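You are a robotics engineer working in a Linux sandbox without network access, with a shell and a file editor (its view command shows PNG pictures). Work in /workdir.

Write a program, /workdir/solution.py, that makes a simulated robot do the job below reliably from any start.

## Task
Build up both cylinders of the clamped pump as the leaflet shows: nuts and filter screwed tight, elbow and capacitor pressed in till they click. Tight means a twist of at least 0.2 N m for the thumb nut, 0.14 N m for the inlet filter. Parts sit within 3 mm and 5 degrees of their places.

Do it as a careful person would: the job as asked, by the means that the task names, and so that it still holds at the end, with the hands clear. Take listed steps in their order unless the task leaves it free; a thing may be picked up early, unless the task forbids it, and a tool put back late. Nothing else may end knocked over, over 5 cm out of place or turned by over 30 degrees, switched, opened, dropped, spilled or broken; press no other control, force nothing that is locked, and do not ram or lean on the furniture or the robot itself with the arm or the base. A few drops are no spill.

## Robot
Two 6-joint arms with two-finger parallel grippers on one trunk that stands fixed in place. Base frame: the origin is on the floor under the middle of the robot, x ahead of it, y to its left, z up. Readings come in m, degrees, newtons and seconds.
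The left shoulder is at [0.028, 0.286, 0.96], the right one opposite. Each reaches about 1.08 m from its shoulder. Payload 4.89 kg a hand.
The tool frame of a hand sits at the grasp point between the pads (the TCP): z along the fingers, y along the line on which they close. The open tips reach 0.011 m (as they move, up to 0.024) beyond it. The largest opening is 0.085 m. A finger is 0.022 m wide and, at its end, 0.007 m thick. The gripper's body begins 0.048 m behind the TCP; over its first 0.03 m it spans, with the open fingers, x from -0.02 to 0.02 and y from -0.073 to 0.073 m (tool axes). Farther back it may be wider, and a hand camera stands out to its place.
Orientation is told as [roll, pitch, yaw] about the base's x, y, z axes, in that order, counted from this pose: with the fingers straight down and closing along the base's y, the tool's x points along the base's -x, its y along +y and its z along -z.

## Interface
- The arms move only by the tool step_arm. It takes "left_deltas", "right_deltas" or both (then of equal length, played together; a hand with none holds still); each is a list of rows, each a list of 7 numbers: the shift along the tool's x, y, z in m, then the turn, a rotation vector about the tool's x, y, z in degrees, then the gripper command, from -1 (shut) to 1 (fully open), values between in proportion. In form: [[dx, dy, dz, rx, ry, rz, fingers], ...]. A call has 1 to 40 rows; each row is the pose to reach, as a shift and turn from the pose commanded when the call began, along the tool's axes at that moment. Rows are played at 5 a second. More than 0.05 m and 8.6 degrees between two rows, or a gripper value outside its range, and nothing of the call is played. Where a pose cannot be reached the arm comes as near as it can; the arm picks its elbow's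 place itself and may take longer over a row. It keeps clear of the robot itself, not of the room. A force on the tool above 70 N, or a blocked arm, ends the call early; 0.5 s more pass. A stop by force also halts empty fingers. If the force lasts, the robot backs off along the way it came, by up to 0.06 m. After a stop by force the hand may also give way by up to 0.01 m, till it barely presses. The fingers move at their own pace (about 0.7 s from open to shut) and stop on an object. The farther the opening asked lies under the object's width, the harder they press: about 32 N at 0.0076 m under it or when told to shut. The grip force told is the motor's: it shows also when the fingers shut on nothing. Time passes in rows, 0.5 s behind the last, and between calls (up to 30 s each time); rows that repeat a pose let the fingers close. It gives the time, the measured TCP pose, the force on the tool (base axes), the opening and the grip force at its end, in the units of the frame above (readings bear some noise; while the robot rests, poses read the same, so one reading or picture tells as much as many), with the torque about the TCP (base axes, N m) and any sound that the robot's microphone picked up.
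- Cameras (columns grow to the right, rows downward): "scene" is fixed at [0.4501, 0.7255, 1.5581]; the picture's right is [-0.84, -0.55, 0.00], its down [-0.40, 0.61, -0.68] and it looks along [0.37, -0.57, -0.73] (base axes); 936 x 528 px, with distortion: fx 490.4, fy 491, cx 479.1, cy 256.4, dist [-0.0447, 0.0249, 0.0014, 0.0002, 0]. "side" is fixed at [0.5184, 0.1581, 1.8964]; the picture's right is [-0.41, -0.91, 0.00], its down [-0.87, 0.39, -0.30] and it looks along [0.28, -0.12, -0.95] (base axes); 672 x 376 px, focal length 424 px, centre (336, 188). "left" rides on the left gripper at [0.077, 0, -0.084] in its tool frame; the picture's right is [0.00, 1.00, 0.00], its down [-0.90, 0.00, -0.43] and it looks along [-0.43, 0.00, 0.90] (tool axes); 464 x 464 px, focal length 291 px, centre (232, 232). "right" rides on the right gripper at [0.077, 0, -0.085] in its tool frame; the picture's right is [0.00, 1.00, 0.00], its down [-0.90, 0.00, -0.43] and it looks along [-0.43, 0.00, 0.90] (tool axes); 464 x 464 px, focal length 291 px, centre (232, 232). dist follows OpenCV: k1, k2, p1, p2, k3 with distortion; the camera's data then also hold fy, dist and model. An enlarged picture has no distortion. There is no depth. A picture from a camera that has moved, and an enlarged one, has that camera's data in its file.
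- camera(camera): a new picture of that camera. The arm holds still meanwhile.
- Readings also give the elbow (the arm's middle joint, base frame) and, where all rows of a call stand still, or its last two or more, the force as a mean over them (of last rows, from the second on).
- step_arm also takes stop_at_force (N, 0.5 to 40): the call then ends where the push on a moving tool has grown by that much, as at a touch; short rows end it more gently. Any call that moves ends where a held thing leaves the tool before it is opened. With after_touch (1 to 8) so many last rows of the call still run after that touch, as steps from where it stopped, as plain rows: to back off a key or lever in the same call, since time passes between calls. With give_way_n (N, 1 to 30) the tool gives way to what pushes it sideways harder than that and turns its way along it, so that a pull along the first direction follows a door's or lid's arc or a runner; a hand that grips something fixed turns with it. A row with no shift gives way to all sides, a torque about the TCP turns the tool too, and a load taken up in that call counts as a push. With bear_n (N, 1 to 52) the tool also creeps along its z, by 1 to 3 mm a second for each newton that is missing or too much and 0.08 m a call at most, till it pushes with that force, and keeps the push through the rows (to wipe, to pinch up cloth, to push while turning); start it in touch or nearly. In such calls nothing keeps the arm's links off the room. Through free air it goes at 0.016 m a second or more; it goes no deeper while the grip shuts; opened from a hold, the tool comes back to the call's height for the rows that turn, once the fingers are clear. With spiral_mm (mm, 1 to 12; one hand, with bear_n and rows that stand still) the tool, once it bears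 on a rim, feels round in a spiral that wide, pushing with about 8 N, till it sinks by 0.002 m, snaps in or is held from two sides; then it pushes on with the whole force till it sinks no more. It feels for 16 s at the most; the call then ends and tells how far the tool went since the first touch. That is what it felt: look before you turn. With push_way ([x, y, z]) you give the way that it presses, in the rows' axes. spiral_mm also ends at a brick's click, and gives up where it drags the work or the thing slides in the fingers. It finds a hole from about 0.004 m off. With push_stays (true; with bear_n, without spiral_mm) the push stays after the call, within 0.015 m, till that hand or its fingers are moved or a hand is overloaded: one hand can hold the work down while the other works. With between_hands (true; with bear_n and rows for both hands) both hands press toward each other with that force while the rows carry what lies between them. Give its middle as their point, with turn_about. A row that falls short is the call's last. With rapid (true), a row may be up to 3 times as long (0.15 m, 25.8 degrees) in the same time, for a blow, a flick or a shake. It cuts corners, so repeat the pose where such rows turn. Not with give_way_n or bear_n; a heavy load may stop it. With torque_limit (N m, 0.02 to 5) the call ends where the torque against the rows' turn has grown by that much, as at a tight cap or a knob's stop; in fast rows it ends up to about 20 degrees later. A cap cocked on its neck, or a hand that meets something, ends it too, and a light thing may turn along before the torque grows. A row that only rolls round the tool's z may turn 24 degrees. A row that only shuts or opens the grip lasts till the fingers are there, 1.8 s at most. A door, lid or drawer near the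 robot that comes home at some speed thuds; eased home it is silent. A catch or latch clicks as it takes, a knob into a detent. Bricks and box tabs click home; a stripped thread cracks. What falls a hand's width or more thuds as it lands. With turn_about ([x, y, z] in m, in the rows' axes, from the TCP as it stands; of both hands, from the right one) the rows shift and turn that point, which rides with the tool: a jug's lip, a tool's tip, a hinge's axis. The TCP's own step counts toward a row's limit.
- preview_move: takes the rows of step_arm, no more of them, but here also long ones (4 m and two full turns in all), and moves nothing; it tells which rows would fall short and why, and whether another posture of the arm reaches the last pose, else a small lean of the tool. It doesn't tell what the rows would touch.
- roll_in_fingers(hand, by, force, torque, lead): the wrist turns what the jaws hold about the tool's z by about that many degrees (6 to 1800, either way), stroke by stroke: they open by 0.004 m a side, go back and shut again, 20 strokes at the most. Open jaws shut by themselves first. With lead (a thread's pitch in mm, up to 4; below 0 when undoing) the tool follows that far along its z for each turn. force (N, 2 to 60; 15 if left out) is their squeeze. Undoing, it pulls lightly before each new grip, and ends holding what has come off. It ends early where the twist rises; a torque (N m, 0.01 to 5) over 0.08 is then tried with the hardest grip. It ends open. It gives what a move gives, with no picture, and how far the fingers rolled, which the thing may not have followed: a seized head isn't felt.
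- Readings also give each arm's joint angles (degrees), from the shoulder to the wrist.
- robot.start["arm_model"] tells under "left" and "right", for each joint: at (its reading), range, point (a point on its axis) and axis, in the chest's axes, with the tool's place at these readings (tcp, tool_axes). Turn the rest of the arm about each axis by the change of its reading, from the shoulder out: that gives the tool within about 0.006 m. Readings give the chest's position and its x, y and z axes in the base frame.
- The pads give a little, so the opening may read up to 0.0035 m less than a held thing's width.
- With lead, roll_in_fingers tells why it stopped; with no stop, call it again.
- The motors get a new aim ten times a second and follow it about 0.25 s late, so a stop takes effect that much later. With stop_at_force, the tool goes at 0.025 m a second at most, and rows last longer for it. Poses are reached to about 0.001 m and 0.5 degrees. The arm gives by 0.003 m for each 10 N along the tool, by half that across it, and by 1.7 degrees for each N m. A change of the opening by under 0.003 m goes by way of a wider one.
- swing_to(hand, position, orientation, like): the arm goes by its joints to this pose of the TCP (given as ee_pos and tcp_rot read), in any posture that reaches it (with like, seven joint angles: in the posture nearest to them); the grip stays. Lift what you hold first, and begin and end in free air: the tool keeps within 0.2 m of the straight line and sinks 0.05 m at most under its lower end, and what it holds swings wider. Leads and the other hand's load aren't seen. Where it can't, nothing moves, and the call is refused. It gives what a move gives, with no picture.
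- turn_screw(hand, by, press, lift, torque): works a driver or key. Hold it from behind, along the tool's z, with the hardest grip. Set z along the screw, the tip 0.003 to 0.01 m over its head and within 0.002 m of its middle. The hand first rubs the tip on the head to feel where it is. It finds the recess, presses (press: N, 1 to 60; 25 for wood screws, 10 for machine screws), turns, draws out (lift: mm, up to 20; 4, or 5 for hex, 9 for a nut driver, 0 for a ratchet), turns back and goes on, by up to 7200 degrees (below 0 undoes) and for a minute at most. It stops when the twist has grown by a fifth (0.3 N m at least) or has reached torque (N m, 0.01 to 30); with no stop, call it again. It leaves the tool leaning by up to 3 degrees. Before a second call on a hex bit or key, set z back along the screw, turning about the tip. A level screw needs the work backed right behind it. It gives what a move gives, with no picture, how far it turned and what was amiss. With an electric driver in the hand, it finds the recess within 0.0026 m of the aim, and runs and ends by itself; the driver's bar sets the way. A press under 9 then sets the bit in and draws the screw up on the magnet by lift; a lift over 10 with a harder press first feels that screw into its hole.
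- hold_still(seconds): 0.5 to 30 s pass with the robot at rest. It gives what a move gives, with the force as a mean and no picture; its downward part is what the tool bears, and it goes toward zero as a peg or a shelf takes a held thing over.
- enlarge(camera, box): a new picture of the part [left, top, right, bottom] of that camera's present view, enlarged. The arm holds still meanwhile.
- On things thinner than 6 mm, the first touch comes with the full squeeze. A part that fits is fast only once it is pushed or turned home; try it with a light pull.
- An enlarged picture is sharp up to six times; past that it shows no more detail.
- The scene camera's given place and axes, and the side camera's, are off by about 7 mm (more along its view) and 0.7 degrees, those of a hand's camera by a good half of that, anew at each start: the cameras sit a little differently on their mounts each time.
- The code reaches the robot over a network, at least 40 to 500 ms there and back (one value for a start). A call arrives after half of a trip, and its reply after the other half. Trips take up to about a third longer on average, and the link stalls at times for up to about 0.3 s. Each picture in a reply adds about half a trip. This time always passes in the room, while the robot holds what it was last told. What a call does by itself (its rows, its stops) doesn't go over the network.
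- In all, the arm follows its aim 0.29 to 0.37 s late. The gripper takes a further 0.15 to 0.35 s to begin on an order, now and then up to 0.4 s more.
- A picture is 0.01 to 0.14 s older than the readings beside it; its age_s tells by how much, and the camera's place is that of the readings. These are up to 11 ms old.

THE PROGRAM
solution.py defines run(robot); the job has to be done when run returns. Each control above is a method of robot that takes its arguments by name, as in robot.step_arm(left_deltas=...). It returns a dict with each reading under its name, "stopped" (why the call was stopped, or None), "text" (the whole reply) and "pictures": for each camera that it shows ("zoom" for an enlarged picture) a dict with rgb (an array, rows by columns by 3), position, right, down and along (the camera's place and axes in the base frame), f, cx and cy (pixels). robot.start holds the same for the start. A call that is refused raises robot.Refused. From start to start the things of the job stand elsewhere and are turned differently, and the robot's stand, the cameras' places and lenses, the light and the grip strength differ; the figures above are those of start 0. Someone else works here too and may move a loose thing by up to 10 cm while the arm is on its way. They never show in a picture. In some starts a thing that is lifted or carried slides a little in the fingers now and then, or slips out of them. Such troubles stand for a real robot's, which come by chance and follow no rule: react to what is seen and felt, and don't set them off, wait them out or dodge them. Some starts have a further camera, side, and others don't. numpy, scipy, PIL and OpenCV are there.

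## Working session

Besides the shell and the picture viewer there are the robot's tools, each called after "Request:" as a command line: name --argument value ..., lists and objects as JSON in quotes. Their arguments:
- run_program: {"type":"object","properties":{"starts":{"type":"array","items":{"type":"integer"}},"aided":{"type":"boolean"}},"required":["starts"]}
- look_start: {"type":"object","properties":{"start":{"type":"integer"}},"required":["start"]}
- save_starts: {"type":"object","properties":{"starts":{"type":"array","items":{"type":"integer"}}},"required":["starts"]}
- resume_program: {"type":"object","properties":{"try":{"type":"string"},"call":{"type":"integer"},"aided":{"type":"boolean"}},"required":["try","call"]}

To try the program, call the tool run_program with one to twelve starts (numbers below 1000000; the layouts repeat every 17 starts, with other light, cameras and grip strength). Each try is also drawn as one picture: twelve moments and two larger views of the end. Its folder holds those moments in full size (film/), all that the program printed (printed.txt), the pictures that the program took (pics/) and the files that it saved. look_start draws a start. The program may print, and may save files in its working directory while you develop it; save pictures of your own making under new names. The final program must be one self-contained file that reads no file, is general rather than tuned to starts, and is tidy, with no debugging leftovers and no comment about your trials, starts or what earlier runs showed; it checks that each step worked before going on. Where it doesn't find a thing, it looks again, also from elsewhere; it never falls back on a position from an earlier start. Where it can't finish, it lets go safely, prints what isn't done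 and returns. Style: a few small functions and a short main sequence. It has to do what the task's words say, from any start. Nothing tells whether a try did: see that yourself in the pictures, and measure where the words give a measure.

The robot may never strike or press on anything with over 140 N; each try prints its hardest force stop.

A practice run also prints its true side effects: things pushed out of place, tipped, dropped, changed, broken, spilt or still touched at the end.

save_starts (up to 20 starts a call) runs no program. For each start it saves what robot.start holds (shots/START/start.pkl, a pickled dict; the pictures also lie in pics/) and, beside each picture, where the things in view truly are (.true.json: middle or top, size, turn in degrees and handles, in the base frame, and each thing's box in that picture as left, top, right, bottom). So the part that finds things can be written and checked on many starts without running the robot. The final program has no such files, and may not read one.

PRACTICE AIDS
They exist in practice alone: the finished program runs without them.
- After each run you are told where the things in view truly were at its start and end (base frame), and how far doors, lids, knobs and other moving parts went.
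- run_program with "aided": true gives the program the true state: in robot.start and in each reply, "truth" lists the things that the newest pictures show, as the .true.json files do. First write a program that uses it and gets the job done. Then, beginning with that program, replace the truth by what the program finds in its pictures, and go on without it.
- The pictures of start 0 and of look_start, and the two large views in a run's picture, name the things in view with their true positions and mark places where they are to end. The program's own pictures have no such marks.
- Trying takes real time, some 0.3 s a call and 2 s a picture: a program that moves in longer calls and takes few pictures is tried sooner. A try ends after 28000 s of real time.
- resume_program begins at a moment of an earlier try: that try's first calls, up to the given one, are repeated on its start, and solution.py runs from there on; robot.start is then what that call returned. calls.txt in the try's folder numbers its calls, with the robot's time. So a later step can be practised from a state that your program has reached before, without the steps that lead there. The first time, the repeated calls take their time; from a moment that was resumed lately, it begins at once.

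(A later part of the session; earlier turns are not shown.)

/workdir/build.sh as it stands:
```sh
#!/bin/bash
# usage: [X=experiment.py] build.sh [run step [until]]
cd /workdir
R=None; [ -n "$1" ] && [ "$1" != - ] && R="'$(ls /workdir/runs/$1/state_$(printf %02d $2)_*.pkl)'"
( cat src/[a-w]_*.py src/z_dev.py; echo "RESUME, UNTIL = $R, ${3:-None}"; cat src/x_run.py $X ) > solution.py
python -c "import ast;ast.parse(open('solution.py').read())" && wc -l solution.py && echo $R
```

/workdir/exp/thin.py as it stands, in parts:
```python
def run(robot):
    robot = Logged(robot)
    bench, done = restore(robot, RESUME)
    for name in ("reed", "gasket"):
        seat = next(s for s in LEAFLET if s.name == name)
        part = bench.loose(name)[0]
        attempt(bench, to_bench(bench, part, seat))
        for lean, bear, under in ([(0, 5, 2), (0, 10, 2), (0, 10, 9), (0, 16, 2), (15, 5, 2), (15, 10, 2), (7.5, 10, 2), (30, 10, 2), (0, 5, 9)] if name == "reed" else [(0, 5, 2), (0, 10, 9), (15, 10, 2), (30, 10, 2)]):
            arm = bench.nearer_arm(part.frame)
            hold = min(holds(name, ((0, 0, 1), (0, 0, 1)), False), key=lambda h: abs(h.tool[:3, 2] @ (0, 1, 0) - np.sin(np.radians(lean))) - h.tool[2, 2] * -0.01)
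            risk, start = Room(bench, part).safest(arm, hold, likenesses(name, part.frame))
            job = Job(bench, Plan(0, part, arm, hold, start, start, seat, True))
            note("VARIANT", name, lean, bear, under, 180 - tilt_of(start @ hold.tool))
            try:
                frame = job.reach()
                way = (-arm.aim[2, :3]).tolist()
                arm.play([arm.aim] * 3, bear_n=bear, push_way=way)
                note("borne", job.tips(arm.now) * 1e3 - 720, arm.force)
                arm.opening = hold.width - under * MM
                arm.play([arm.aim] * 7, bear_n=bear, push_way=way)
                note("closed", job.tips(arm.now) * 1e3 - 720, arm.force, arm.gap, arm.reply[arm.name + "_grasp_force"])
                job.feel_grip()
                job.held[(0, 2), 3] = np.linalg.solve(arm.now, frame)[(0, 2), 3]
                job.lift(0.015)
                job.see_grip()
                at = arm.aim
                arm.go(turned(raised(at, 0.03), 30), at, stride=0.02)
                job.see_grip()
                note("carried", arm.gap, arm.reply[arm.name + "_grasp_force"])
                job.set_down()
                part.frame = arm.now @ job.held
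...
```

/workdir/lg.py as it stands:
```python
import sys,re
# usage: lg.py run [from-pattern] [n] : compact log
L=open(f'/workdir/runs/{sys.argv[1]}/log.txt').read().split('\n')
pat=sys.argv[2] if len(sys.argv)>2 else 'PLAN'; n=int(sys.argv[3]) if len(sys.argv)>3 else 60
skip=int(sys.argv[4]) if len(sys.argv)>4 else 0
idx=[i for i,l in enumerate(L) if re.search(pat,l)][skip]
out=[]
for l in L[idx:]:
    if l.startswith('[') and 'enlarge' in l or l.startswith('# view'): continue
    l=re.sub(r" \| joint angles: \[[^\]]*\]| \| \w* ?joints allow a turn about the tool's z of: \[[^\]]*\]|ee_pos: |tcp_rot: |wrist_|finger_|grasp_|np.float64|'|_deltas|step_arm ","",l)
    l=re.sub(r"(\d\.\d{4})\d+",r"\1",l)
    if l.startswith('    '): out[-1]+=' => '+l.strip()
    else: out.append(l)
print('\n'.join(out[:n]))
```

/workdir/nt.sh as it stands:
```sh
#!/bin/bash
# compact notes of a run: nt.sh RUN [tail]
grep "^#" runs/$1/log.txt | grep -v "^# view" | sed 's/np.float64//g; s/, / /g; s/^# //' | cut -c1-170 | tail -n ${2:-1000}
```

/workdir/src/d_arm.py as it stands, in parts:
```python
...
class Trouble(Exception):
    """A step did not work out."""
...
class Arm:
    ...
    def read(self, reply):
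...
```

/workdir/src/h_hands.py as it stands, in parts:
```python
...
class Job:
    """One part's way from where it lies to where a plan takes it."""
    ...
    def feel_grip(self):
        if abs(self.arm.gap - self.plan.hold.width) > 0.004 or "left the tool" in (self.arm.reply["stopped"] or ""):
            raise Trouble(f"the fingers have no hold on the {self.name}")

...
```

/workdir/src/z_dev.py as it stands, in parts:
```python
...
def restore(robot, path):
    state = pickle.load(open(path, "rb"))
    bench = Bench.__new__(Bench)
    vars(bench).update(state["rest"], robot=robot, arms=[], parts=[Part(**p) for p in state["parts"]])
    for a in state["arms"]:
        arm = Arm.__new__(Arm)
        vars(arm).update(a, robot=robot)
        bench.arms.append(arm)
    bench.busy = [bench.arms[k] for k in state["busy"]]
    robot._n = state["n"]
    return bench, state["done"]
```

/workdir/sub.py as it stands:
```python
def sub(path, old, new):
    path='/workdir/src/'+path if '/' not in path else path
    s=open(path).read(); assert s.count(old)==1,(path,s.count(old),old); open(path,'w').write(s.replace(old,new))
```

Request:
resume_program --try "021_start1001" --call 224 --aided true

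```text
start 1001: the program crashed; ended at 492 s after 0 calls; force stops 0; side effects: none; picture: runs/022_start1001/film.png
truly, at the start (base frame, m): short sleeve middle [0.62, -0.166, 0.737], turned -116.0 degrees; ported valve plate middle [0.729, 0.052, 0.73], turned -161.0 degrees; valve reed middle [0.887, 0.146, 0.742], turned -83.0 degrees; reed keeper middle [0.893, 0.099, 0.744], turned -83.0 degrees; head gasket middle [0.879, 0.218, 0.742], turned -83.0 degrees; inlet head middle [0.654, 0.195, 0.733], turned -85.0 degrees; short sleeve middle [0.633, -0.313, 0.737], turned -18.0 degrees; ported valve plate middle [0.66, -0.417, 0.73], turned -146.0 degrees; valve reed middle [0.84, -0.443, 0.742], turned -75.0 degrees; reed keeper middle [0.828, -0.397, 0.744], turned -75.0 degrees; head gasket middle [0.859, -0.513, 0.742], turned -75.0 degrees; outlet head middle [0.674, -0.537, 0.733], turned -63.0 degrees; cross pipe middle [1.048, -0.475, 0.74], turned -104.0 degrees; thumb nut middle [0.881, -0.092, 0.726], turned 56.0 degrees; thumb nut middle [0.921, -0.037, 0.726], turned -18.0 degrees; thumb nut middle [0.656, -0.019, 0.726], turned 127.0 degrees
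truly, at the end (base frame, m): short sleeve middle [0.79, -0.085, 0.859], turned -116.0 degrees; ported valve plate middle [0.791, -0.084, 0.886], turned -90.0 degrees; valve reed middle [0.887, 0.146, 0.742], turned -83.0 degrees; reed keeper middle [0.893, 0.099, 0.744], turned -83.0 degrees; head gasket middle [0.879, 0.218, 0.742], turned -83.0 degrees; inlet head middle [0.654, 0.195, 0.733], turned -85.0 degrees; short sleeve middle [0.79, -0.215, 0.859], turned -18.0 degrees; ported valve plate middle [0.791, -0.216, 0.886], turned -90.0 degrees; valve reed middle [0.84, -0.443, 0.742], turned -75.0 degrees; reed keeper middle [0.828, -0.397, 0.744], turned -75.0 degrees; head gasket middle [0.859, -0.513, 0.742], turned -75.0 degrees; outlet head middle [0.674, -0.537, 0.733], turned -63.0 degrees; cross pipe middle [1.048, -0.475, 0.74], turned -104.0 degrees; thumb nut middle [0.625, 0.055, 0.726], turned -64.0 degrees; thumb nut middle [0.921, -0.037, 0.726], turned -18.0 degrees; thumb nut middle [0.656, -0.019, 0.726], turned 127.0 degrees
Traceback (most recent call last):
  File "solution.py", line 1625, in run
    attempt(bench, to_bench(bench, part, seat))
    ~~~~~~~^^^^^^^^^^^^^^^^^^^^^^^^^^^^^^^^^^^^
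  File "solution.py", line 1509, in attempt
    note("PLAN", plan.part.name, plan.arm.name, round(plan.cost, 1), "STOP" if plan.stop else "seat", "lean", round(180 - tilt_of(plan.start @ plan.hold.tool)), round(180 - tilt_of(plan.end @ plan.hold.tool)), plan.start[:3, 3].round(3), "tilt", round(tilt_of(plan.start)), round(tilt_of(plan.end)), plan.arm.reply["clock"])
                                                                                                                                                                                                                                                                                                            ^^^^^^^^^^^^^^
AttributeError: 'Arm' object has no attribute 'reply'
```

```bash
cd /workdir && sed -n 195,230p runs/021_start1001/calls.txt | cut -c1-120; python lg.py 021_start1001 "PLAN reed" 32 0 | cut -c1-200; ls runs/022_start1001 runs/022_start1001/film
```

```text
195 459.0 s step_arm
196 460.2 s step_arm
197 460.4 s enlarge
198 463.9 s step_arm
199 464.1 s enlarge
200 466.7 s step_arm
201 467.7 s step_arm
202 467.9 s enlarge
203 469.8 s step_arm
204 470.9 s step_arm
205 471.9 s step_arm
206 473.7 s step_arm
207 477.2 s step_arm
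208 477.3 s enlarge
209 483.7 s step_arm
210 485.9 s step_arm
211 486.1 s enlarge
212 487.2 s step_arm
213 489.4 s step_arm
214 490.5 s step_arm
215 491.5 s step_arm
216 492.5 s step_arm
217 493.5 s step_arm
218 494.5 s step_arm
219 496.8 s step_arm
220 497.8 s step_arm
221 499.2 s step_arm
222 501.0 s step_arm
223 502.3 s step_arm
224 502.4 s enlarge
225 507.0 s step_arm
226 511.4 s step_arm
227 511.5 s enlarge
228 514.1 s step_arm
229 514.2 s enlarge
230 516.2 s step_arm
# PLAN reed right 0.5 seat lean 0 0 [0.84, -0.445, 0.741] tilt 0 0 460.2
[198] {right: 11 rows, last [-0.0489, -0.2281, 0.1378, -0.2624, 0.4719, -14.5542, -0.4824]} => clock: 463.9 | [0.8394, -0.4447, 0.8501] | [0.0, -0.1, 14.6] | force: [0.3, -0.3, -0.3] | torque: [-0.02,
# find reed ((0.99), [0.1, 1.9, -0.0], (-0.1)) ((0.2), [5.7, -6.9, -0.0], (0.1))
[200] {right: 8 rows, last [-0.0008, 0.0018, 0.0751, -0.0, 0.05, 0.0306, -0.4824]} => clock: 466.7 | [0.8403, -0.4411, 0.774] | [0.0, -0.1, 14.5] | force: [0.5, 0.7, -0.4] | torque: [0.0, -0.03, 0.03]
[201] {right: 1 rows, last [0.0002, -0.0017, -0.002, 0.0, 0.0, 0.0, -0.4824]} => clock: 467.7 | [0.8408, -0.4426, 0.7763] | [0.0, -0.1, 14.5] | force: [-0.2, -0.2, -0.9] | torque: [-0.01, 0.0, 0.0] | 
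# near [1.0, 1.0]
[203] {right: 5 rows, last [0.0003, -0.0002, 0.0148, 0.0, 0.0, 0.0, -0.4824], stop_at_force: 5} => clock: 469.8 | [0.8411, -0.4442, 0.7636] | [0.0, -0.1, 14.5] | force: [0.1, -0.5, -0.2] | torque: [0.
[204] {right: 1 rows, last [-0.0, 0.0, -0.0, 0.0, -0.0, -0.0, -0.4824]} => clock: 470.9 | [0.8412, -0.444, 0.7638] | [0.0, -0.1, 14.5] | force: [0.2, 0.0, 0.3] | mean force: [-0.1, -0.12, -0.14] | tor
[205] {right: 1 rows, last [0.0003, 0.0013, 0.0023, 0.0, 0.0, 0.0, -0.4824]} => clock: 471.9 | [0.8408, -0.4426, 0.7608] | [0.0, -0.1, 14.5] | force: [-0.3, 0.6, 0.6] | torque: [0.02, -0.01, 0.04] | g
[206] {right: 1 rows, last [-0.0, 0.0, -0.0, -0.0, 0.0, -0.0, -1.0]} => clock: 473.7 | [0.8407, -0.4426, 0.7608] | [0.0, -0.1, 14.5] | force: [-0.4, -0.3, 0.0] | mean force: [-0.15, 0.12, -0.02] | tor
[207] {right: 8 rows, last [-0.0, 0.0, -0.0262, 0.0, 0.0, 0.0, -1.0], stop_at_force: 12} => clock: 477.2 | [0.8403, -0.4447, 0.7871] | [0.0, -0.1, 14.5] | force: [0.7, 0.5, 0.0] | torque: [-0.01, 0.01
# in hand reed 0.6956 [-0.6, -0.2, -0.0, 0.1, 0.0, 0.0] TRUE [0, -1, 0] t2
[209] {right: 21 rows, last [-0.0284, 0.2454, -0.1674, -0.0135, 0.097, 10.0636, -1.0]} => clock: 483.7 | [0.8045, -0.1972, 0.9541] | [-0.2, 0.1, 4.7] | force: [-0.1, 0.0, -0.2] | torque: [-0.02, -0.02
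[210] {right: 7 rows, last [0.0062, 0.1136, 0.0072, -0.1031, 0.0483, 4.7284, -1.0]} => clock: 485.9 | [0.7912, -0.0858, 0.9473] | [0.1, 0.0, 0.0] | force: [-0.3, 0.4, 0.0] | torque: [-0.04, -0.01, 0.0
# in hand reed 0.7211 [-0.0, -0.0, 0.0, 0.2, -0.0, -0.0] TRUE [0, -1, 0] t2
# at [0.6, 0.7, 41.5, 0.4, 0.1, 0.1] [-0.3, 0.4, 0.0] []
[212] {right: 1 rows, last [0.0001, 0.0001, -0.0002, 0.0518, 0.2788, 0.0452, -1.0]} => clock: 487.2 | [0.7912, -0.0857, 0.9473] | [-0.1, 0.5, -0.4] | force: [0.6, 0.0, -0.2] | torque: [-0.03, -0.03, 0
[213] {right: 7 rows, last [0.0004, 0.0006, 0.03, -0.0, -0.0, -0.0, -1.0], stop_at_force: 6} => clock: 489.4 | [0.7901, -0.0844, 0.917] | [0.0, 0.5, -0.4] | force: [-0.2, 0.0, 0.5] | torque: [-0.01, 0
[214] {right: 1 rows, last [0.0, -0.0, -0.0, 0.0, 0.0, -0.0, -1.0]} => clock: 490.5 | [0.7901, -0.0845, 0.917] | [0.0, 0.5, -0.4] | force: [0.4, 0.2, -0.1] | mean force: [0.07, 0.16, 0.32] | torque: [
[215] {right: 1 rows, last [-0.0005, -0.0006, -0.0003, -0.0, -0.0, -0.0, -1.0]} => clock: 491.5 | [0.79, -0.0845, 0.917] | [0.0, 0.5, -0.4] | force: [0.0, -0.9, 0.0] | torque: [0.0, 0.02, -0.01] | gap
[216] {right: 1 rows, last [-0.0006, -0.0006, -0.0003, -0.0, -0.0, -0.0, -1.0]} => clock: 492.5 | [0.7906, -0.0853, 0.9182] | [0.0, 0.5, -0.4] | force: [0.8, -0.1, 0.3] | torque: [-0.04, 0.01, -0.03] 
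[217] {right: 1 rows, last [-0.0001, 0.0002, 0.0009, -0.0, -0.0, -0.0, -1.0]} => clock: 493.5 | [0.7912, -0.0856, 0.9176] | [0.0, 0.5, -0.4] | force: [0.0, -0.5, 0.8] | torque: [0.0, 0.01, 0.0] | gap:
[218] {right: 1 rows, last [0.0006, 0.0005, 0.0003, -0.0, -0.0, -0.0, -1.0]} => clock: 494.5 | [0.7908, -0.0845, 0.9169] | [0.0, 0.5, -0.4] | force: [0.2, 0.9, 0.4] | torque: [0.01, 0.0, 0.02] | gap: 
# at [-0.7, 0.1, 11.1, -0.1, 0.0, -0.3] [0.2, 0.9, 0.4] []
[219] {right: 7 rows, last [0.0001, -0.0006, 0.0061, -0.0, -0.0, -0.0, -1.0], stop_at_force: 3} => clock: 496.8 | [0.7916, -0.0854, 0.9103] | [0.0, 0.5, -0.4] | force: [0.0, -0.2, 0.4] | torque: [0.02
[220] {right: 1 rows, last [0.0, -0.0, -0.0, 0.0, 0.0, -0.0, -1.0], stop_at_force: 4} => clock: 497.8 | [0.7917, -0.0854, 0.9104] | [0.0, 0.4, -0.4] | force: [0.2, 0.0, 0.0] | mean force: [-0.27, 0.01
# at [0.2, 1.0, 4.6, -0.0, 0.0, -0.3] [-0.27, 0.01, -0.11] []
# at [0.2, 1.0, 4.6, -0.0, 0.0, -0.3] [-0.27, 0.01, -0.11] []
[221] {right: 1 rows, last [0.0, -0.0, -0.0, 0.0, 0.0, -0.0, -0.4824]} => clock: 499.2 | [0.7917, -0.0854, 0.9104] | [0.0, 0.4, -0.4] | force: [0.2, 0.3, 0.6] | mean force: [-0.27, 0.17, -0.04] | torq
[222] {right: 5 rows, last [0.0002, -0.0, -0.035, -0.0, -0.0, -0.0, -0.4824]} => clock: 501.0 | [0.7901, -0.0865, 0.9457] | [0.0, 0.5, -0.4] | force: [0.3, 0.7, 0.4] | torque: [-0.03, -0.01, 0.02] | g
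[223] {right: 2 rows, last [0.0003, -0.0, -0.055, -0.0, 0.0, -0.0, -0.4824]} => clock: 502.3 | [0.7911, -0.0868, 0.9995] | [0.0, 0.4, -0.4] | force: [-0.4, 0.6, 0.7] | torque: [-0.02, 0.02, -0.01] | g
# done [1.0, 0.8] [0.5, 0.5, -0.0, 0.0, 0.0, 0.0] TRUE [1, 0, 0] t0
runs/022_start1001:
calls.txt
film
film.png
log.txt
pics
printed.txt
solution.py

runs/022_start1001/film:
00_0s.png
01_22s.png
02_48s.png
03_65s.png
04_96s.png
05_132s.png
06_191s.png
07_230s.png
08_285s.png
09_334s.png
10_413s.png
11_492s.png
```

View /workdir/runs/022_start1001/film.png

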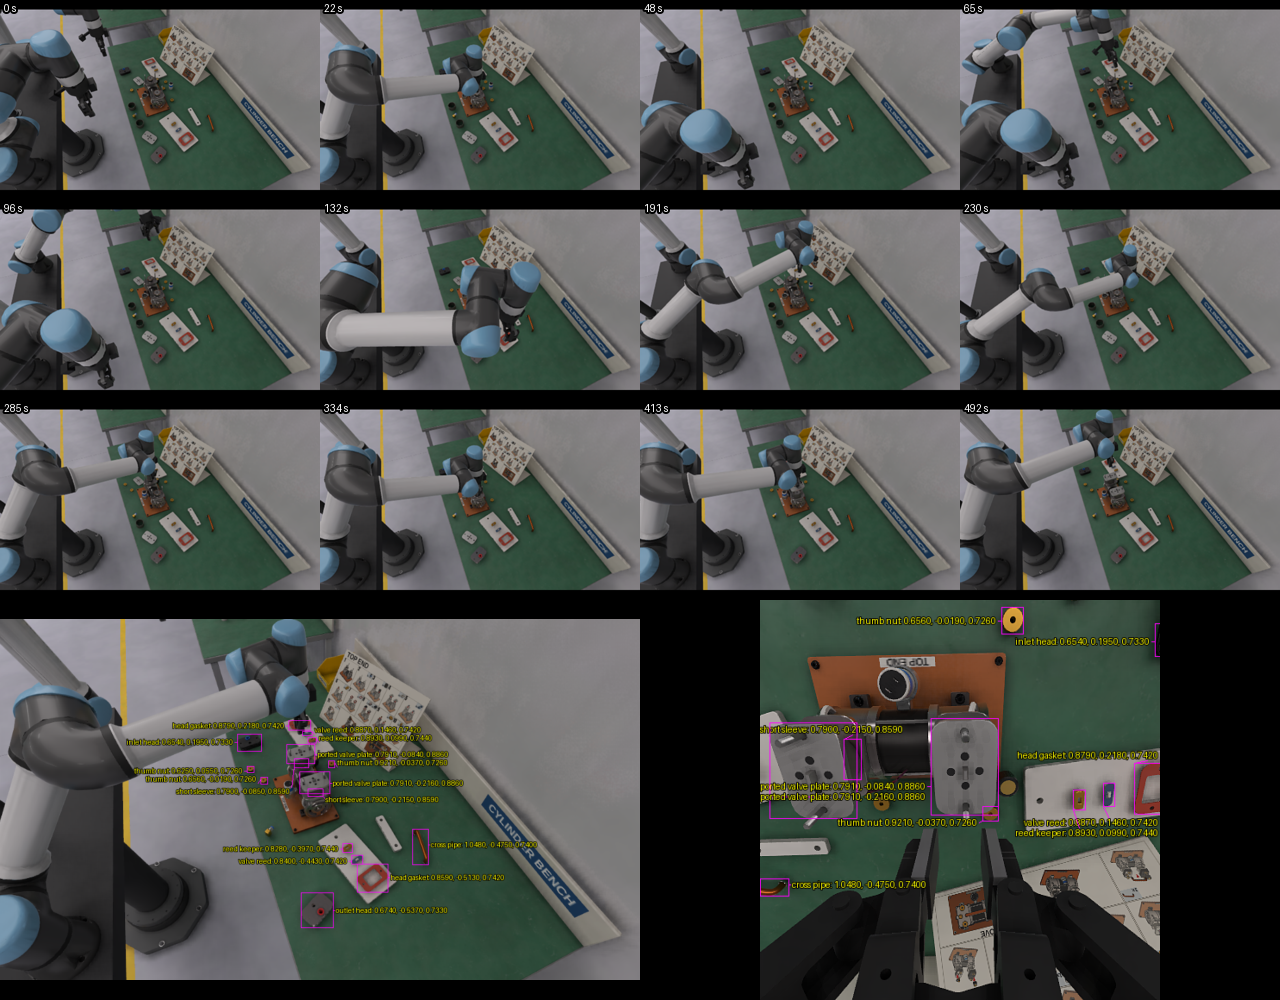

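```bash
cd /workdir && wc -l runs/022_start1001/calls.txt; tail -5 runs/022_start1001/calls.txt; diff <(head -224 runs/021_start1001/calls.txt) runs/022_start1001/calls.txt | head -10; cat runs/022_start1001/log.txt | head
```

```text
224 runs/022_start1001/calls.txt
220 486.9 s step_arm
221 488.3 s step_arm
222 490.2 s step_arm
223 491.4 s step_arm
224 491.5 s enlarge
3,4c3,4
< 3 6.4 s enlarge
< 4 11.1 s step_arm
---
> 3 6.3 s enlarge
> 4 11.2 s step_arm
7,10c7,10
< 7 22.1 s step_arm
< 8 23.3 s step_arm
< 9 27.3 s step_arm
```

```bash
cd /workdir && python - <<'E'
from sub import sub
sub('z_dev.py',"        bench.arms.append(arm)\n","        arm.read(robot.start)\n        arm.aim = arm.now\n        bench.arms.append(arm)\n")
E
X=exp/thin.py ./build.sh 021_start1001 6
```

```text
1657 solution.py
'/workdir/runs/021_start1001/state_06_224.pkl'
```

Request:
resume_program --try "021_start1001" --call 224 --aided true

```text
start 1001: the program crashed; ended at 836 s after 198 calls; force stops 0; side effects: none; picture: runs/023_start1001/film.png
truly, at the start (base frame, m): short sleeve middle [0.62, -0.166, 0.737], turned -116.0 degrees; ported valve plate middle [0.729, 0.052, 0.73], turned -161.0 degrees; valve reed middle [0.887, 0.146, 0.742], turned -83.0 degrees; reed keeper middle [0.893, 0.099, 0.744], turned -83.0 degrees; head gasket middle [0.879, 0.218, 0.742], turned -83.0 degrees; inlet head middle [0.654, 0.195, 0.733], turned -85.0 degrees; short sleeve middle [0.633, -0.313, 0.737], turned -18.0 degrees; ported valve plate middle [0.66, -0.417, 0.73], turned -146.0 degrees; valve reed middle [0.84, -0.443, 0.742], turned -75.0 degrees; reed keeper middle [0.828, -0.397, 0.744], turned -75.0 degrees; head gasket middle [0.859, -0.513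, 0.742], turned -75.0 degrees; outlet head middle [0.674, -0.537, 0.733], turned -63.0 degrees; cross pipe middle [1.048, -0.475, 0.74], turned -104.0 degrees; thumb nut middle [0.881, -0.092, 0.726], turned 56.0 degrees; thumb nut middle [0.921, -0.037, 0.726], turned -18.0 degrees; thumb nut middle [0.656, -0.019, 0.726], turned 127.0 degrees
truly, at the end (base frame, m): short sleeve middle [0.79, -0.085, 0.859], turned -116.0 degrees; ported valve plate middle [0.791, -0.084, 0.886], turned -90.0 degrees; valve reed middle [0.628, -0.092, 0.721], turned -140.0 degrees; reed keeper middle [0.893, 0.099, 0.744], turned -83.0 degrees; head gasket middle [0.879, 0.218, 0.742], turned -83.0 degrees; inlet head middle [0.654, 0.195, 0.733], turned -85.0 degrees; short sleeve middle [0.79, -0.215, 0.859], turned -18.0 degrees; ported valve plate middle [0.791, -0.216, 0.886], turned -90.0 degrees; valve reed middle [0.841, -0.435, 0.738], turned -75.0 degrees; reed keeper middle [0.828, -0.396, 0.744], turned -75.0 degrees; head gasket middle [0.858, -0.512, 0.742], turned -75.0 degrees; outlet head middle [0.674, -0.537, 0.733], turned -63.0 degrees; cross pipe middle [1.048, -0.475, 0.74], turned -104.0 degrees; thumb nut middle [0.625, 0.055, 0.726], turned -64.0 degrees; thumb nut middle [0.921, -0.037, 0.726], turned -18.0 degrees; thumb nut middle [0.656, -0.019, 0.726], turned 127.0 degrees
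Traceback (most recent call last):
  File "solution.py", line 1633, in run
    note("VARIANT", name, lean, bear, under, 180 - tilt_of(start @ hold.tool))
                                                           ~~~~~~^~~~~~~~~~~
ValueError: matmul: Input operand 0 does not have enough dimensions (has 0, gufunc core with signature (n?,k),(k,m?)->(n?,m?) requires 1)
```

```bash
cd /workdir; ./nt.sh 023_start1001 | grep -v "^find\|^near\|^guess"
```

```text
PLAN reed left 5.2 STOP lean 0 0 [0.887 0.146 0.741] tilt 0 0 491.5
in hand reed 0.7133 [-0.2 0.1 0.0 -0.1 0.0 0.0] TRUE [0 0 0] t1
in hand reed 0.6196 [0.0 -0.0 0.0 0.0 -0.0 -0.0] TRUE [0 0 0] t1
done [1.0 1.0] [1.2 0.3 -0.0 0.0 -0.0 0.6] TRUE [-1 -1 0] t0
VARIANT reed 0 5 2 0.0
borne -0.1119 [-1.2 -0.69 5.09]
closed 0.4881 [-1.28 -1.13 5.5] 0.0122 0.7
in hand reed 0.1853 [0.4 -0.9 -0.0 0.1 0.0 0.0] TRUE [1 0 -41] t0
TROUBLE the reed lies askew in the fingers
done [0.0 0.0] [-0.0 0.0 0.0 0.0 0.0 -0.0] TRUE [137 -106 22] t0
examine reed 0
examine reed 1.0491 [0.8406 -0.4429 0.7418] tilt 0.0 low 0.0217 TRUE [-1 0 0] t0
VARIANT reed 0 10 2 0.0
borne 11.8881 [-2.22 -0.31 5.95]
closed 12.0881 [-0.03 1.38 9.69] 0.0143 3.9
in hand reed 0.821 [-0.5 -0.5 -0.0 -0.1 0.0 -0.0] TRUE [0 -1 -1] t0
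in hand reed 0.8528 [-0.1 -0.0 -0.0 -0.2 0.0 -0.0] TRUE [1 -1 0] t0
carried 0.0143 3.7
done [1.0 0.84] [0.6 0.4 -0.0 -0.0 0.0 -0.0] TRUE [0 0 0] t0
VARIANT reed 0 10 9 0.2856
borne 11.7194 [-2.23 0.22 5.75]
closed 12.0194 [-3.19 0.22 9.86] 0.0136 25.0
in hand reed 0.6455 [-0.6 -0.5 -0.0 -0.2 0.0 -0.0] TRUE [1 -1 -1] t0
in hand reed 0.623 [0.0 -0.0 -0.0 -0.2 0.0 0.0] TRUE [1 -1 -1] t0
carried 0.0136 25.3
done [1.0 0.86] [-0.4 -0.1 -0.0 0.0 0.0 -0.1] TRUE [0 0 0] t0
VARIANT reed 0 16 2 0.6862
borne 11.731 [-3.95 -0.01 11.7]
closed 12.0432 [-4.46 1.93 16.34] 0.0137 8.2
in hand reed 0.7962 [-0.5 -0.6 -0.0 -0.0 0.0 -0.0] TRUE [1 -1 -1] t1
in hand reed 0.6818 [-0.1 -0.1 -0.0 -0.3 0.0 -0.0] TRUE [1 -1 -1] t1
carried 0.0137 7.3
done [1.0 0.86] [0.6 0.1 -0.0 0.0 0.0 -0.1] TRUE [1 -1 -1] t0
VARIANT reed 15 5 2 13.9022
borne 12.9964 [-0.02 0.17 -0.33]
closed 12.2877 [0.18 -0.64 3.86] 0.0138 4.0
in hand reed 0.5218 [-0.4 -0.3 -0.1 0.1 0.0 -0.0] TRUE [1 0 -1] t0
in hand reed 0.5092 [-0.1 -0.1 -0.0 0.1 -0.0 -0.0] TRUE [0 0 -1] t0
carried 0.0138 4.0
done [1.0 0.83] [0.3 0.1 -0.0 0.0 0.0 -0.1] TRUE [1 0 -1] t0
VARIANT reed 15 10 2 14.127
borne 11.7588 [-1.6 0.32 5.07]
closed 12.0706 [-3.49 -1.14 10.1] 0.014 5.5
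in hand reed 0.5319 [-0.4 -0.7 -0.2 0.1 0.0 -0.0] TRUE [1 0 -1] t0
in hand reed 0.5104 [-0.1 -0.0 -0.0 0.1 -0.0 -0.0] TRUE [1 0 -1] t0
carried 0.014 5.4
done [1.0 1.0] [0.0 -0.4 -0.0 0.0 0.0 -0.1] TRUE [0 0 0] t0
VARIANT reed 7.5 10 2 6.6636
not arrived [-0.0049 0.0016 -0.0044 0.0893 0.063 -0.0542]
borne 11.814 [-1.8 0.07 5.75]
closed 12.0736 [-2.19 -2.41 9.9] 0.0141 7.6
in hand reed 0.6004 [-0.4 0.1 -0.0 -0.1 -0.0 -0.0] TRUE [0 0 -1] t0
in hand reed 0.5782 [-0.1 -0.3 -0.1 -0.2 0.0 -0.0] TRUE [1 0 -1] t0
carried 0.0141 6.9
done [0.74 0.81] [-0.0 0.5 -0.0 -0.0 0.0 -0.0] TRUE [1 0 -1] t10
VARIANT reed 30 10 2 29.173
borne 11.8719 [-0.39 0.11 1.74]
closed 12.104 [-1.86 0.57 9.63] 0.0137 4.8
in hand reed 0.89602727 [-0.5 -0.1 -1.8 -9.0 0.0 0.0] TRUE [0 -1 0] t9
in hand reed 0.89799607 [-0.0 0.0 0.0 -0.1 -0.0 0.0] TRUE [0 0 -1] t10
carried 0.0137 4.4
done [0.37 0.05] [-1.6 -1.3 -0.3 -0.0 -0.1 0.3] TRUE [-1 4 -6] t53
examine reed 0.728 [0.8411 -0.4349 0.7383] tilt 56.0753 low 0.0124 TRUE [0 -1 -1] t53
```

```bash
cd /workdir && for r in runs/01[1-7]_* runs/021_*; do awk -v r=$r '/^# PLAN/{p=$3" "$4} /^    clock/ && /left the tool/{print r, p, prev} /^\[/{prev=substr($0,1,90)}' $r/log.txt; done 2>/dev/null; for r in runs/017_* runs/021_*; do echo $r $(grep -c "^# PLAN" $r/log.txt); done
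```

```text
runs/017_start1001 sleeve right [126] step_arm {'right_deltas': '3 rows, last [-0.0005, 0.0001, -0.0201, -0.0, -0.0, -0.0,
runs/017_start1001 plate right [168] step_arm {'right_deltas': '15 rows, last [0.2061, 0.2917, -0.1238, -0.012, -0.1928, 
runs/017_start1015 nut right [67] step_arm {'right_deltas': '21 rows, last [0.2455, 0.1511, -0.3919, 42.6122, 14.2262, 
runs/017_start1015 sleeve right [108] step_arm {'right_deltas': '14 rows, last [0.0266, -0.2716, -0.0786, -0.2272, 0.4701,
runs/017_start5 nut right [59] step_arm {'right_deltas': '21 rows, last [0.2167, 0.0043, -0.4386, 47.9697, 12.4612, 
runs/021_start0 keeper right [265] step_arm {'right_deltas': '21 rows, last [0.082, 0.2142, -0.168, -0.0261, -0.092, -1
runs/021_start0 outlet head [433] step_arm {'right_deltas': '21 rows, last [-0.2409, -0.1202, -0.1385, -0.0456, 0.0444
runs/021_start0 outlet head [459] step_arm {'right_deltas': '21 rows, last [-0.2385, -0.0071, -0.169, 0.216, -0.1723, 
runs/021_start1001 reed right [271] step_arm {'right_deltas': '1 rows, last [-0.0, -0.0, -0.0, 0.0, -0.0, -0.0, -1.0]'}
runs/021_start1001 reed right [292] step_arm {'right_deltas': '19 rows, last [-0.2321, 0.055, -0.1117, -14.6803, -0.0625
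runs/021_start1015 filter right [66] step_arm {'right_deltas': '16 rows, last [-0.019, -0.0017, -0.0893, -0.0, 0.0, 0.0, -
runs/021_start1015 nut right [88] step_arm {'right_deltas': '21 rows, last [0.1177, 0.0961, -0.1645, 25.6203, 12.5519, 
runs/017_start0 13
runs/017_start1001 7
runs/017_start1015 5
runs/017_start5 24
runs/017_start8 7
runs/017_start9 21
runs/021_start0 18
runs/021_start10 15
runs/021_start1001 11
runs/021_start1015 17
runs/021_start12 18
runs/021_start8 16
```

```bash
cd /workdir && python - <<'E'
s=open('exp/thin.py').read()
s=s.replace('[(0, 5, 2), (0, 10, 2), (0, 10, 9), (0, 16, 2), (15, 5, 2), (15, 10, 2), (7.5, 10, 2), (30, 10, 2), (0, 5, 9)]','[(0, 10, 3), (0, 15, 3), (0, 10, 3), (0, 20, 3), (15, 10, 3), (7.5, 10, 3), (7.5, 15, 3), (0, 15, 9), (22.5, 15, 3)]').replace('[(0, 5, 2), (0, 10, 9), (15, 10, 2), (30, 10, 2)]','[(0, 10, 3), (0, 15, 9), (15, 15, 3), (30, 15, 3)]')
s=s.replace("                job.feel_grip()\n","                if arm.gap < hold.width - 0.0015:\n                    raise Trouble('no hold')\n")
s=s.replace('            job = Job(','            if start is None:\n                continue\n            job = Job(')
open('exp/thin.py','w').write(s)
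E
X=exp/thin.py ./build.sh 021_start1001 6
```

```text
1660 solution.py
'/workdir/runs/021_start1001/state_06_224.pkl'
```

Request:
resume_program --try "021_start1001" --call 224 --aided true

```text
start 1001: the program ran to its end; ended at 1054 s after 302 calls; force stops 0; side effects: none; picture: runs/024_start1001/film.png
truly, at the start (base frame, m): short sleeve middle [0.62, -0.166, 0.737], turned -116.0 degrees; ported valve plate middle [0.729, 0.052, 0.73], turned -161.0 degrees; valve reed middle [0.887, 0.146, 0.742], turned -83.0 degrees; reed keeper middle [0.893, 0.099, 0.744], turned -83.0 degrees; head gasket middle [0.879, 0.218, 0.742], turned -83.0 degrees; inlet head middle [0.654, 0.195, 0.733], turned -85.0 degrees; short sleeve middle [0.633, -0.313, 0.737], turned -18.0 degrees; ported valve plate middle [0.66, -0.417, 0.73], turned -146.0 degrees; valve reed middle [0.84, -0.443, 0.742], turned -75.0 degrees; reed keeper middle [0.828, -0.397, 0.744], turned -75.0 degrees; head gasket middle [0.859, -0.513, 0.742], turned -75.0 degrees; outlet head middle [0.674, -0.537, 0.733], turned -63.0 degrees; cross pipe middle [1.048, -0.475, 0.74], turned -104.0 degrees; thumb nut middle [0.881, -0.092, 0.726], turned 56.0 degrees; thumb nut middle [0.921, -0.037, 0.726], turned -18.0 degrees; thumb nut middle [0.656, -0.019, 0.726], turned 127.0 degrees
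truly, at the end (base frame, m): short sleeve middle [0.79, -0.085, 0.859], turned -116.0 degrees; ported valve plate middle [0.791, -0.084, 0.886], turned -90.0 degrees; valve reed middle [0.637, -0.694, 0.721], turned -142.0 degrees; reed keeper middle [0.893, 0.099, 0.744], turned -83.0 degrees; head gasket middle [0.631, -0.097, 0.721], turned -141.0 degrees; inlet head middle [0.654, 0.195, 0.733], turned -85.0 degrees; short sleeve middle [0.79, -0.215, 0.859], turned -18.0 degrees; ported valve plate middle [0.791, -0.216, 0.886], turned -90.0 degrees; valve reed middle [0.84, -0.443, 0.742], turned -75.0 degrees; reed keeper middle [0.828, -0.397, 0.744], turned -75.0 degrees; head gasket middle [0.859, -0.513, 0.742], turned -75.0 degrees; outlet head middle [0.674, -0.537, 0.733], turned -63.0 degrees; cross pipe middle [1.048, -0.475, 0.74], turned -104.0 degrees; thumb nut middle [0.625, 0.055, 0.726], turned -64.0 degrees; thumb nut middle [0.921, -0.037, 0.726], turned -18.0 degrees; thumb nut middle [0.656, -0.019, 0.726], turned 127.0 degrees
```

```bash
cd /workdir; ./nt.sh 024_start1001 | grep -v "^find\|^near\|^guess"
```

```text
PLAN reed left 5.2 STOP lean 0 0 [0.887 0.146 0.741] tilt 0 0 491.5
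in hand reed 0.652 [-0.2 -0.0 -0.0 -0.3 -0.0 -0.0] TRUE [0 0 0] t1
in hand reed 0.5856 [-0.0 0.0 0.0 -0.0 -0.0 -0.0] TRUE [0 1 0] t0
done [1.0 1.0] [-0.1 0.5 -0.0 0.0 -0.0 -0.2] TRUE [0 0 0] t0
VARIANT reed 0 10 3 0.0
borne -0.1998 [-2.1 -1.4 9.76]
closed 0.8881 [-2.71 -1.19 10.13] 0.0113 2.1
TROUBLE no hold
not arrived [0.0011 -0.0003 0.0073 -0.0 -0.0 0.0]
done [1.0 1.0] [-0.4 0.1 -0.0 0.0 -0.0 0.0] TRUE [0 0 0] t0
VARIANT reed 0 15 3 0.0
borne -0.0119 [-2.88 -1.59 13.4]
closed 0.5881 [-4.51 -2.14 14.97] 0.0117 3.1
TROUBLE no hold
done [1.0 1.0] [-1.5 0.2 -0.0 0.0 -0.0 -0.3] TRUE [1 1 0] t0
VARIANT reed 0 10 3 0.0001
TROUBLE the reed is no longer under the hand
done [0.0 0.0] [-0.0 -0.0 0.0 -0.0 -0.0 -0.0] TRUE [-26 -88 0] t0
examine reed 0.2033 [0.6825 -0.0795 0.7201] tilt 0.0 low -0.0 TRUE [-77 -98 0] t0
examine reed 1.0833 [0.6054 -0.1773 0.7201] tilt 0.0 low 0.0 TRUE [0 -1 0] t0
VARIANT reed 0 20 3 0.0
borne -0.1998 [-3.78 -0.81 16.73]
closed 0.6881 [-5.07 -1.67 19.99] 0.0108 3.4
TROUBLE no hold
done [1.0 1.0] [0.5 -0.1 -0.0 -0.0 0.0 -0.2] TRUE [0 1 0] t0
VARIANT reed 15 10 3 15.0
borne -0.1105 [-2.36 -0.84 9.77]
closed 0.1895 [-2.12 -1.06 9.85] 0.0131 6.5
in hand reed 0.529 [-0.7 0.4 0.1 -0.3 0.0 0.1] TRUE [0 -1 -1] t0
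in hand reed 0.5431 [-0.1 0.0 0.0 -0.1 0.0 0.1] TRUE [0 -1 0] t0
carried 0.0131 5.9
done [1.0 1.0] [0.4 0.2 -0.0 0.0 -0.0 0.9] TRUE [0 0 0] t0
VARIANT reed 7.5 10 3 7.1777
borne -0.0702 [-2.06 -0.68 9.77]
closed 0.2437 [-2.31 -1.24 10.47] 0.0134 6.3
in hand reed 0.6651 [-0.2 0.2 0.0 0.1 0.0 -0.1] TRUE [-1 0 1] t7
in hand reed 0.7553 [0.0 0.1 0.0 0.1 0.0 -0.1] TRUE [-1 0 1] t7
carried 0.0134 6.7
done [1.0 1.0] [0.8 -1.3 -0.0 0.0 0.0 -0.6] TRUE [-2 0 0] t0
VARIANT reed 7.5 15 3 7.3504
borne -0.196 [-2.83 -0.38 13.87]
closed 0.1298 [-3.5 -1.69 14.76] 0.0136 8.3
in hand reed 0.6426 [-0.5 -0.2 -0.0 -0.1 -0.0 -0.0] TRUE [1 0 -1] t0
in hand reed 0.6819 [-0.0 0.0 -0.0 0.0 0.0 0.0] TRUE [0 0 -1] t1
carried 0.0132 6.5
done [1.0 1.0] [0.5 0.2 -0.0 0.0 -0.0 0.0] TRUE [0 -1 0] t0
VARIANT reed 0 15 9 0.3027
borne -0.1049 [-4.09 -1.03 15.35]
closed 1.4759 [-3.82 -1.54 14.95] 0.0014 0.0
TROUBLE no hold
done [1.0 1.0] [-0.4 0.1 -0.0 0.0 -0.0 -2.2] TRUE [1 0 0] t0
VARIANT reed 22.5 15 3 22.4445
borne 0.0258 [-2.47 -1.58 14.12]
closed 0.1907 [-1.96 -0.52 15.21] 0.0135 6.4
in hand reed 0.6120617 [-0.3 0.5 -1.6 -5.7 -0.0 -0.0] TRUE [0 -1 1] t0
in hand reed 0.4103 [-0.0 -0.1 0.3 2.2 -0.0 -0.0] TRUE [-1 0 0] t0
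TROUBLE the reed lies askew in the fingers
done [0.98 0.86] [0.4 -0.1 -0.0 0.0 -0.0 -2.3] TRUE [0 0 0] t0
PLAN gasket left 5.3 STOP lean 0 0 [0.879 0.217 0.741] tilt 0 0 539.0
in hand gasket 0.7144 [-0.2 -0.1 -0.0 -0.2 -0.0 -0.0] TRUE [0 0 0] t0
in hand gasket 0.8611 [0.0 0.1 -0.1 -0.4 -0.0 -0.0] TRUE [0 0 0] t0
done [0.93 0.98] [-0.9 0.6 -0.2 -0.2 -0.0 0.1] TRUE [1 0 0] t0
VARIANT gasket 0 10 3 0.0
borne -2.145 [1.57 -2.82 11.66]
closed 0.5897 [-0.99 -1.95 10.43] 0.0547 7.7
TROUBLE the gasket did not come up with the hand
done [0.0 0.0] [-0.0 0.0 0.0 0.0 0.0 -0.0] TRUE [156 -177 21] t0
examine gasket 0.2491 [0.7899 -0.3685 0.7201] tilt 0.0001 low 0.0 TRUE [69 -145 21] t0
examine gasket 1.0618 [0.6302 -0.0898 0.7201] tilt 0.0002 low 0.0 TRUE [0 0 0] t0
VARIANT gasket 0 15 9 0.0002
borne -1.9579 [-6.19 4.97 14.31]
closed 2.6421 [-1.47 4.37 16.25] 0.0508 16.5
TROUBLE no hold
done [0.91 0.98] [-2.7 -1.6 -0.1 0.1 0.0 -0.4] TRUE [-1 -3 0] t0
examine gasket 1.0496 [0.6292 -0.0924 0.7205] tilt 0.0001 low 0.0005 TRUE [0 -1 -1] t0
VARIANT gasket 15 15 3 15.0
borne -2.2068 [-6.77 4.58 14.71]
closed 0.128 [-6.08 3.28 15.73] 0.0561 9.6
in hand gasket 0.8163 [-0.5 -0.0 -0.1 -0.2 -0.0 0.0] TRUE [0 -1 -1] t0
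in hand gasket 0.7959 [-0.1 0.1 -0.1 0.1 -0.0 0.0] TRUE [0 -1 0] t1
carried 0.0561 8.2
done [0.89 0.98] [0.4 0.6 -0.3 -0.2 -0.0 -0.1] TRUE [0 0 -1] t0
VARIANT gasket 30 15 3 29.9525
borne -2.2753 [-0.94 -0.26 13.24]
closed 0.0498 [-3.67 0.26 15.63] 0.056 9.8
in hand gasket 0.6846 [-0.4 0.1 -0.0 -0.5 -0.1 -0.0] TRUE [0 0 -1] t1
in hand gasket 0.7567 [-0.1 0.1 -0.0 -0.0 -0.1 -0.0] TRUE [-1 0 0] t1
carried 0.056 9.1
done [1.0 1.0] [0.1 -0.2 -0.3 -0.2 -0.0 -0.5] TRUE [-1 0 -1] t0
```

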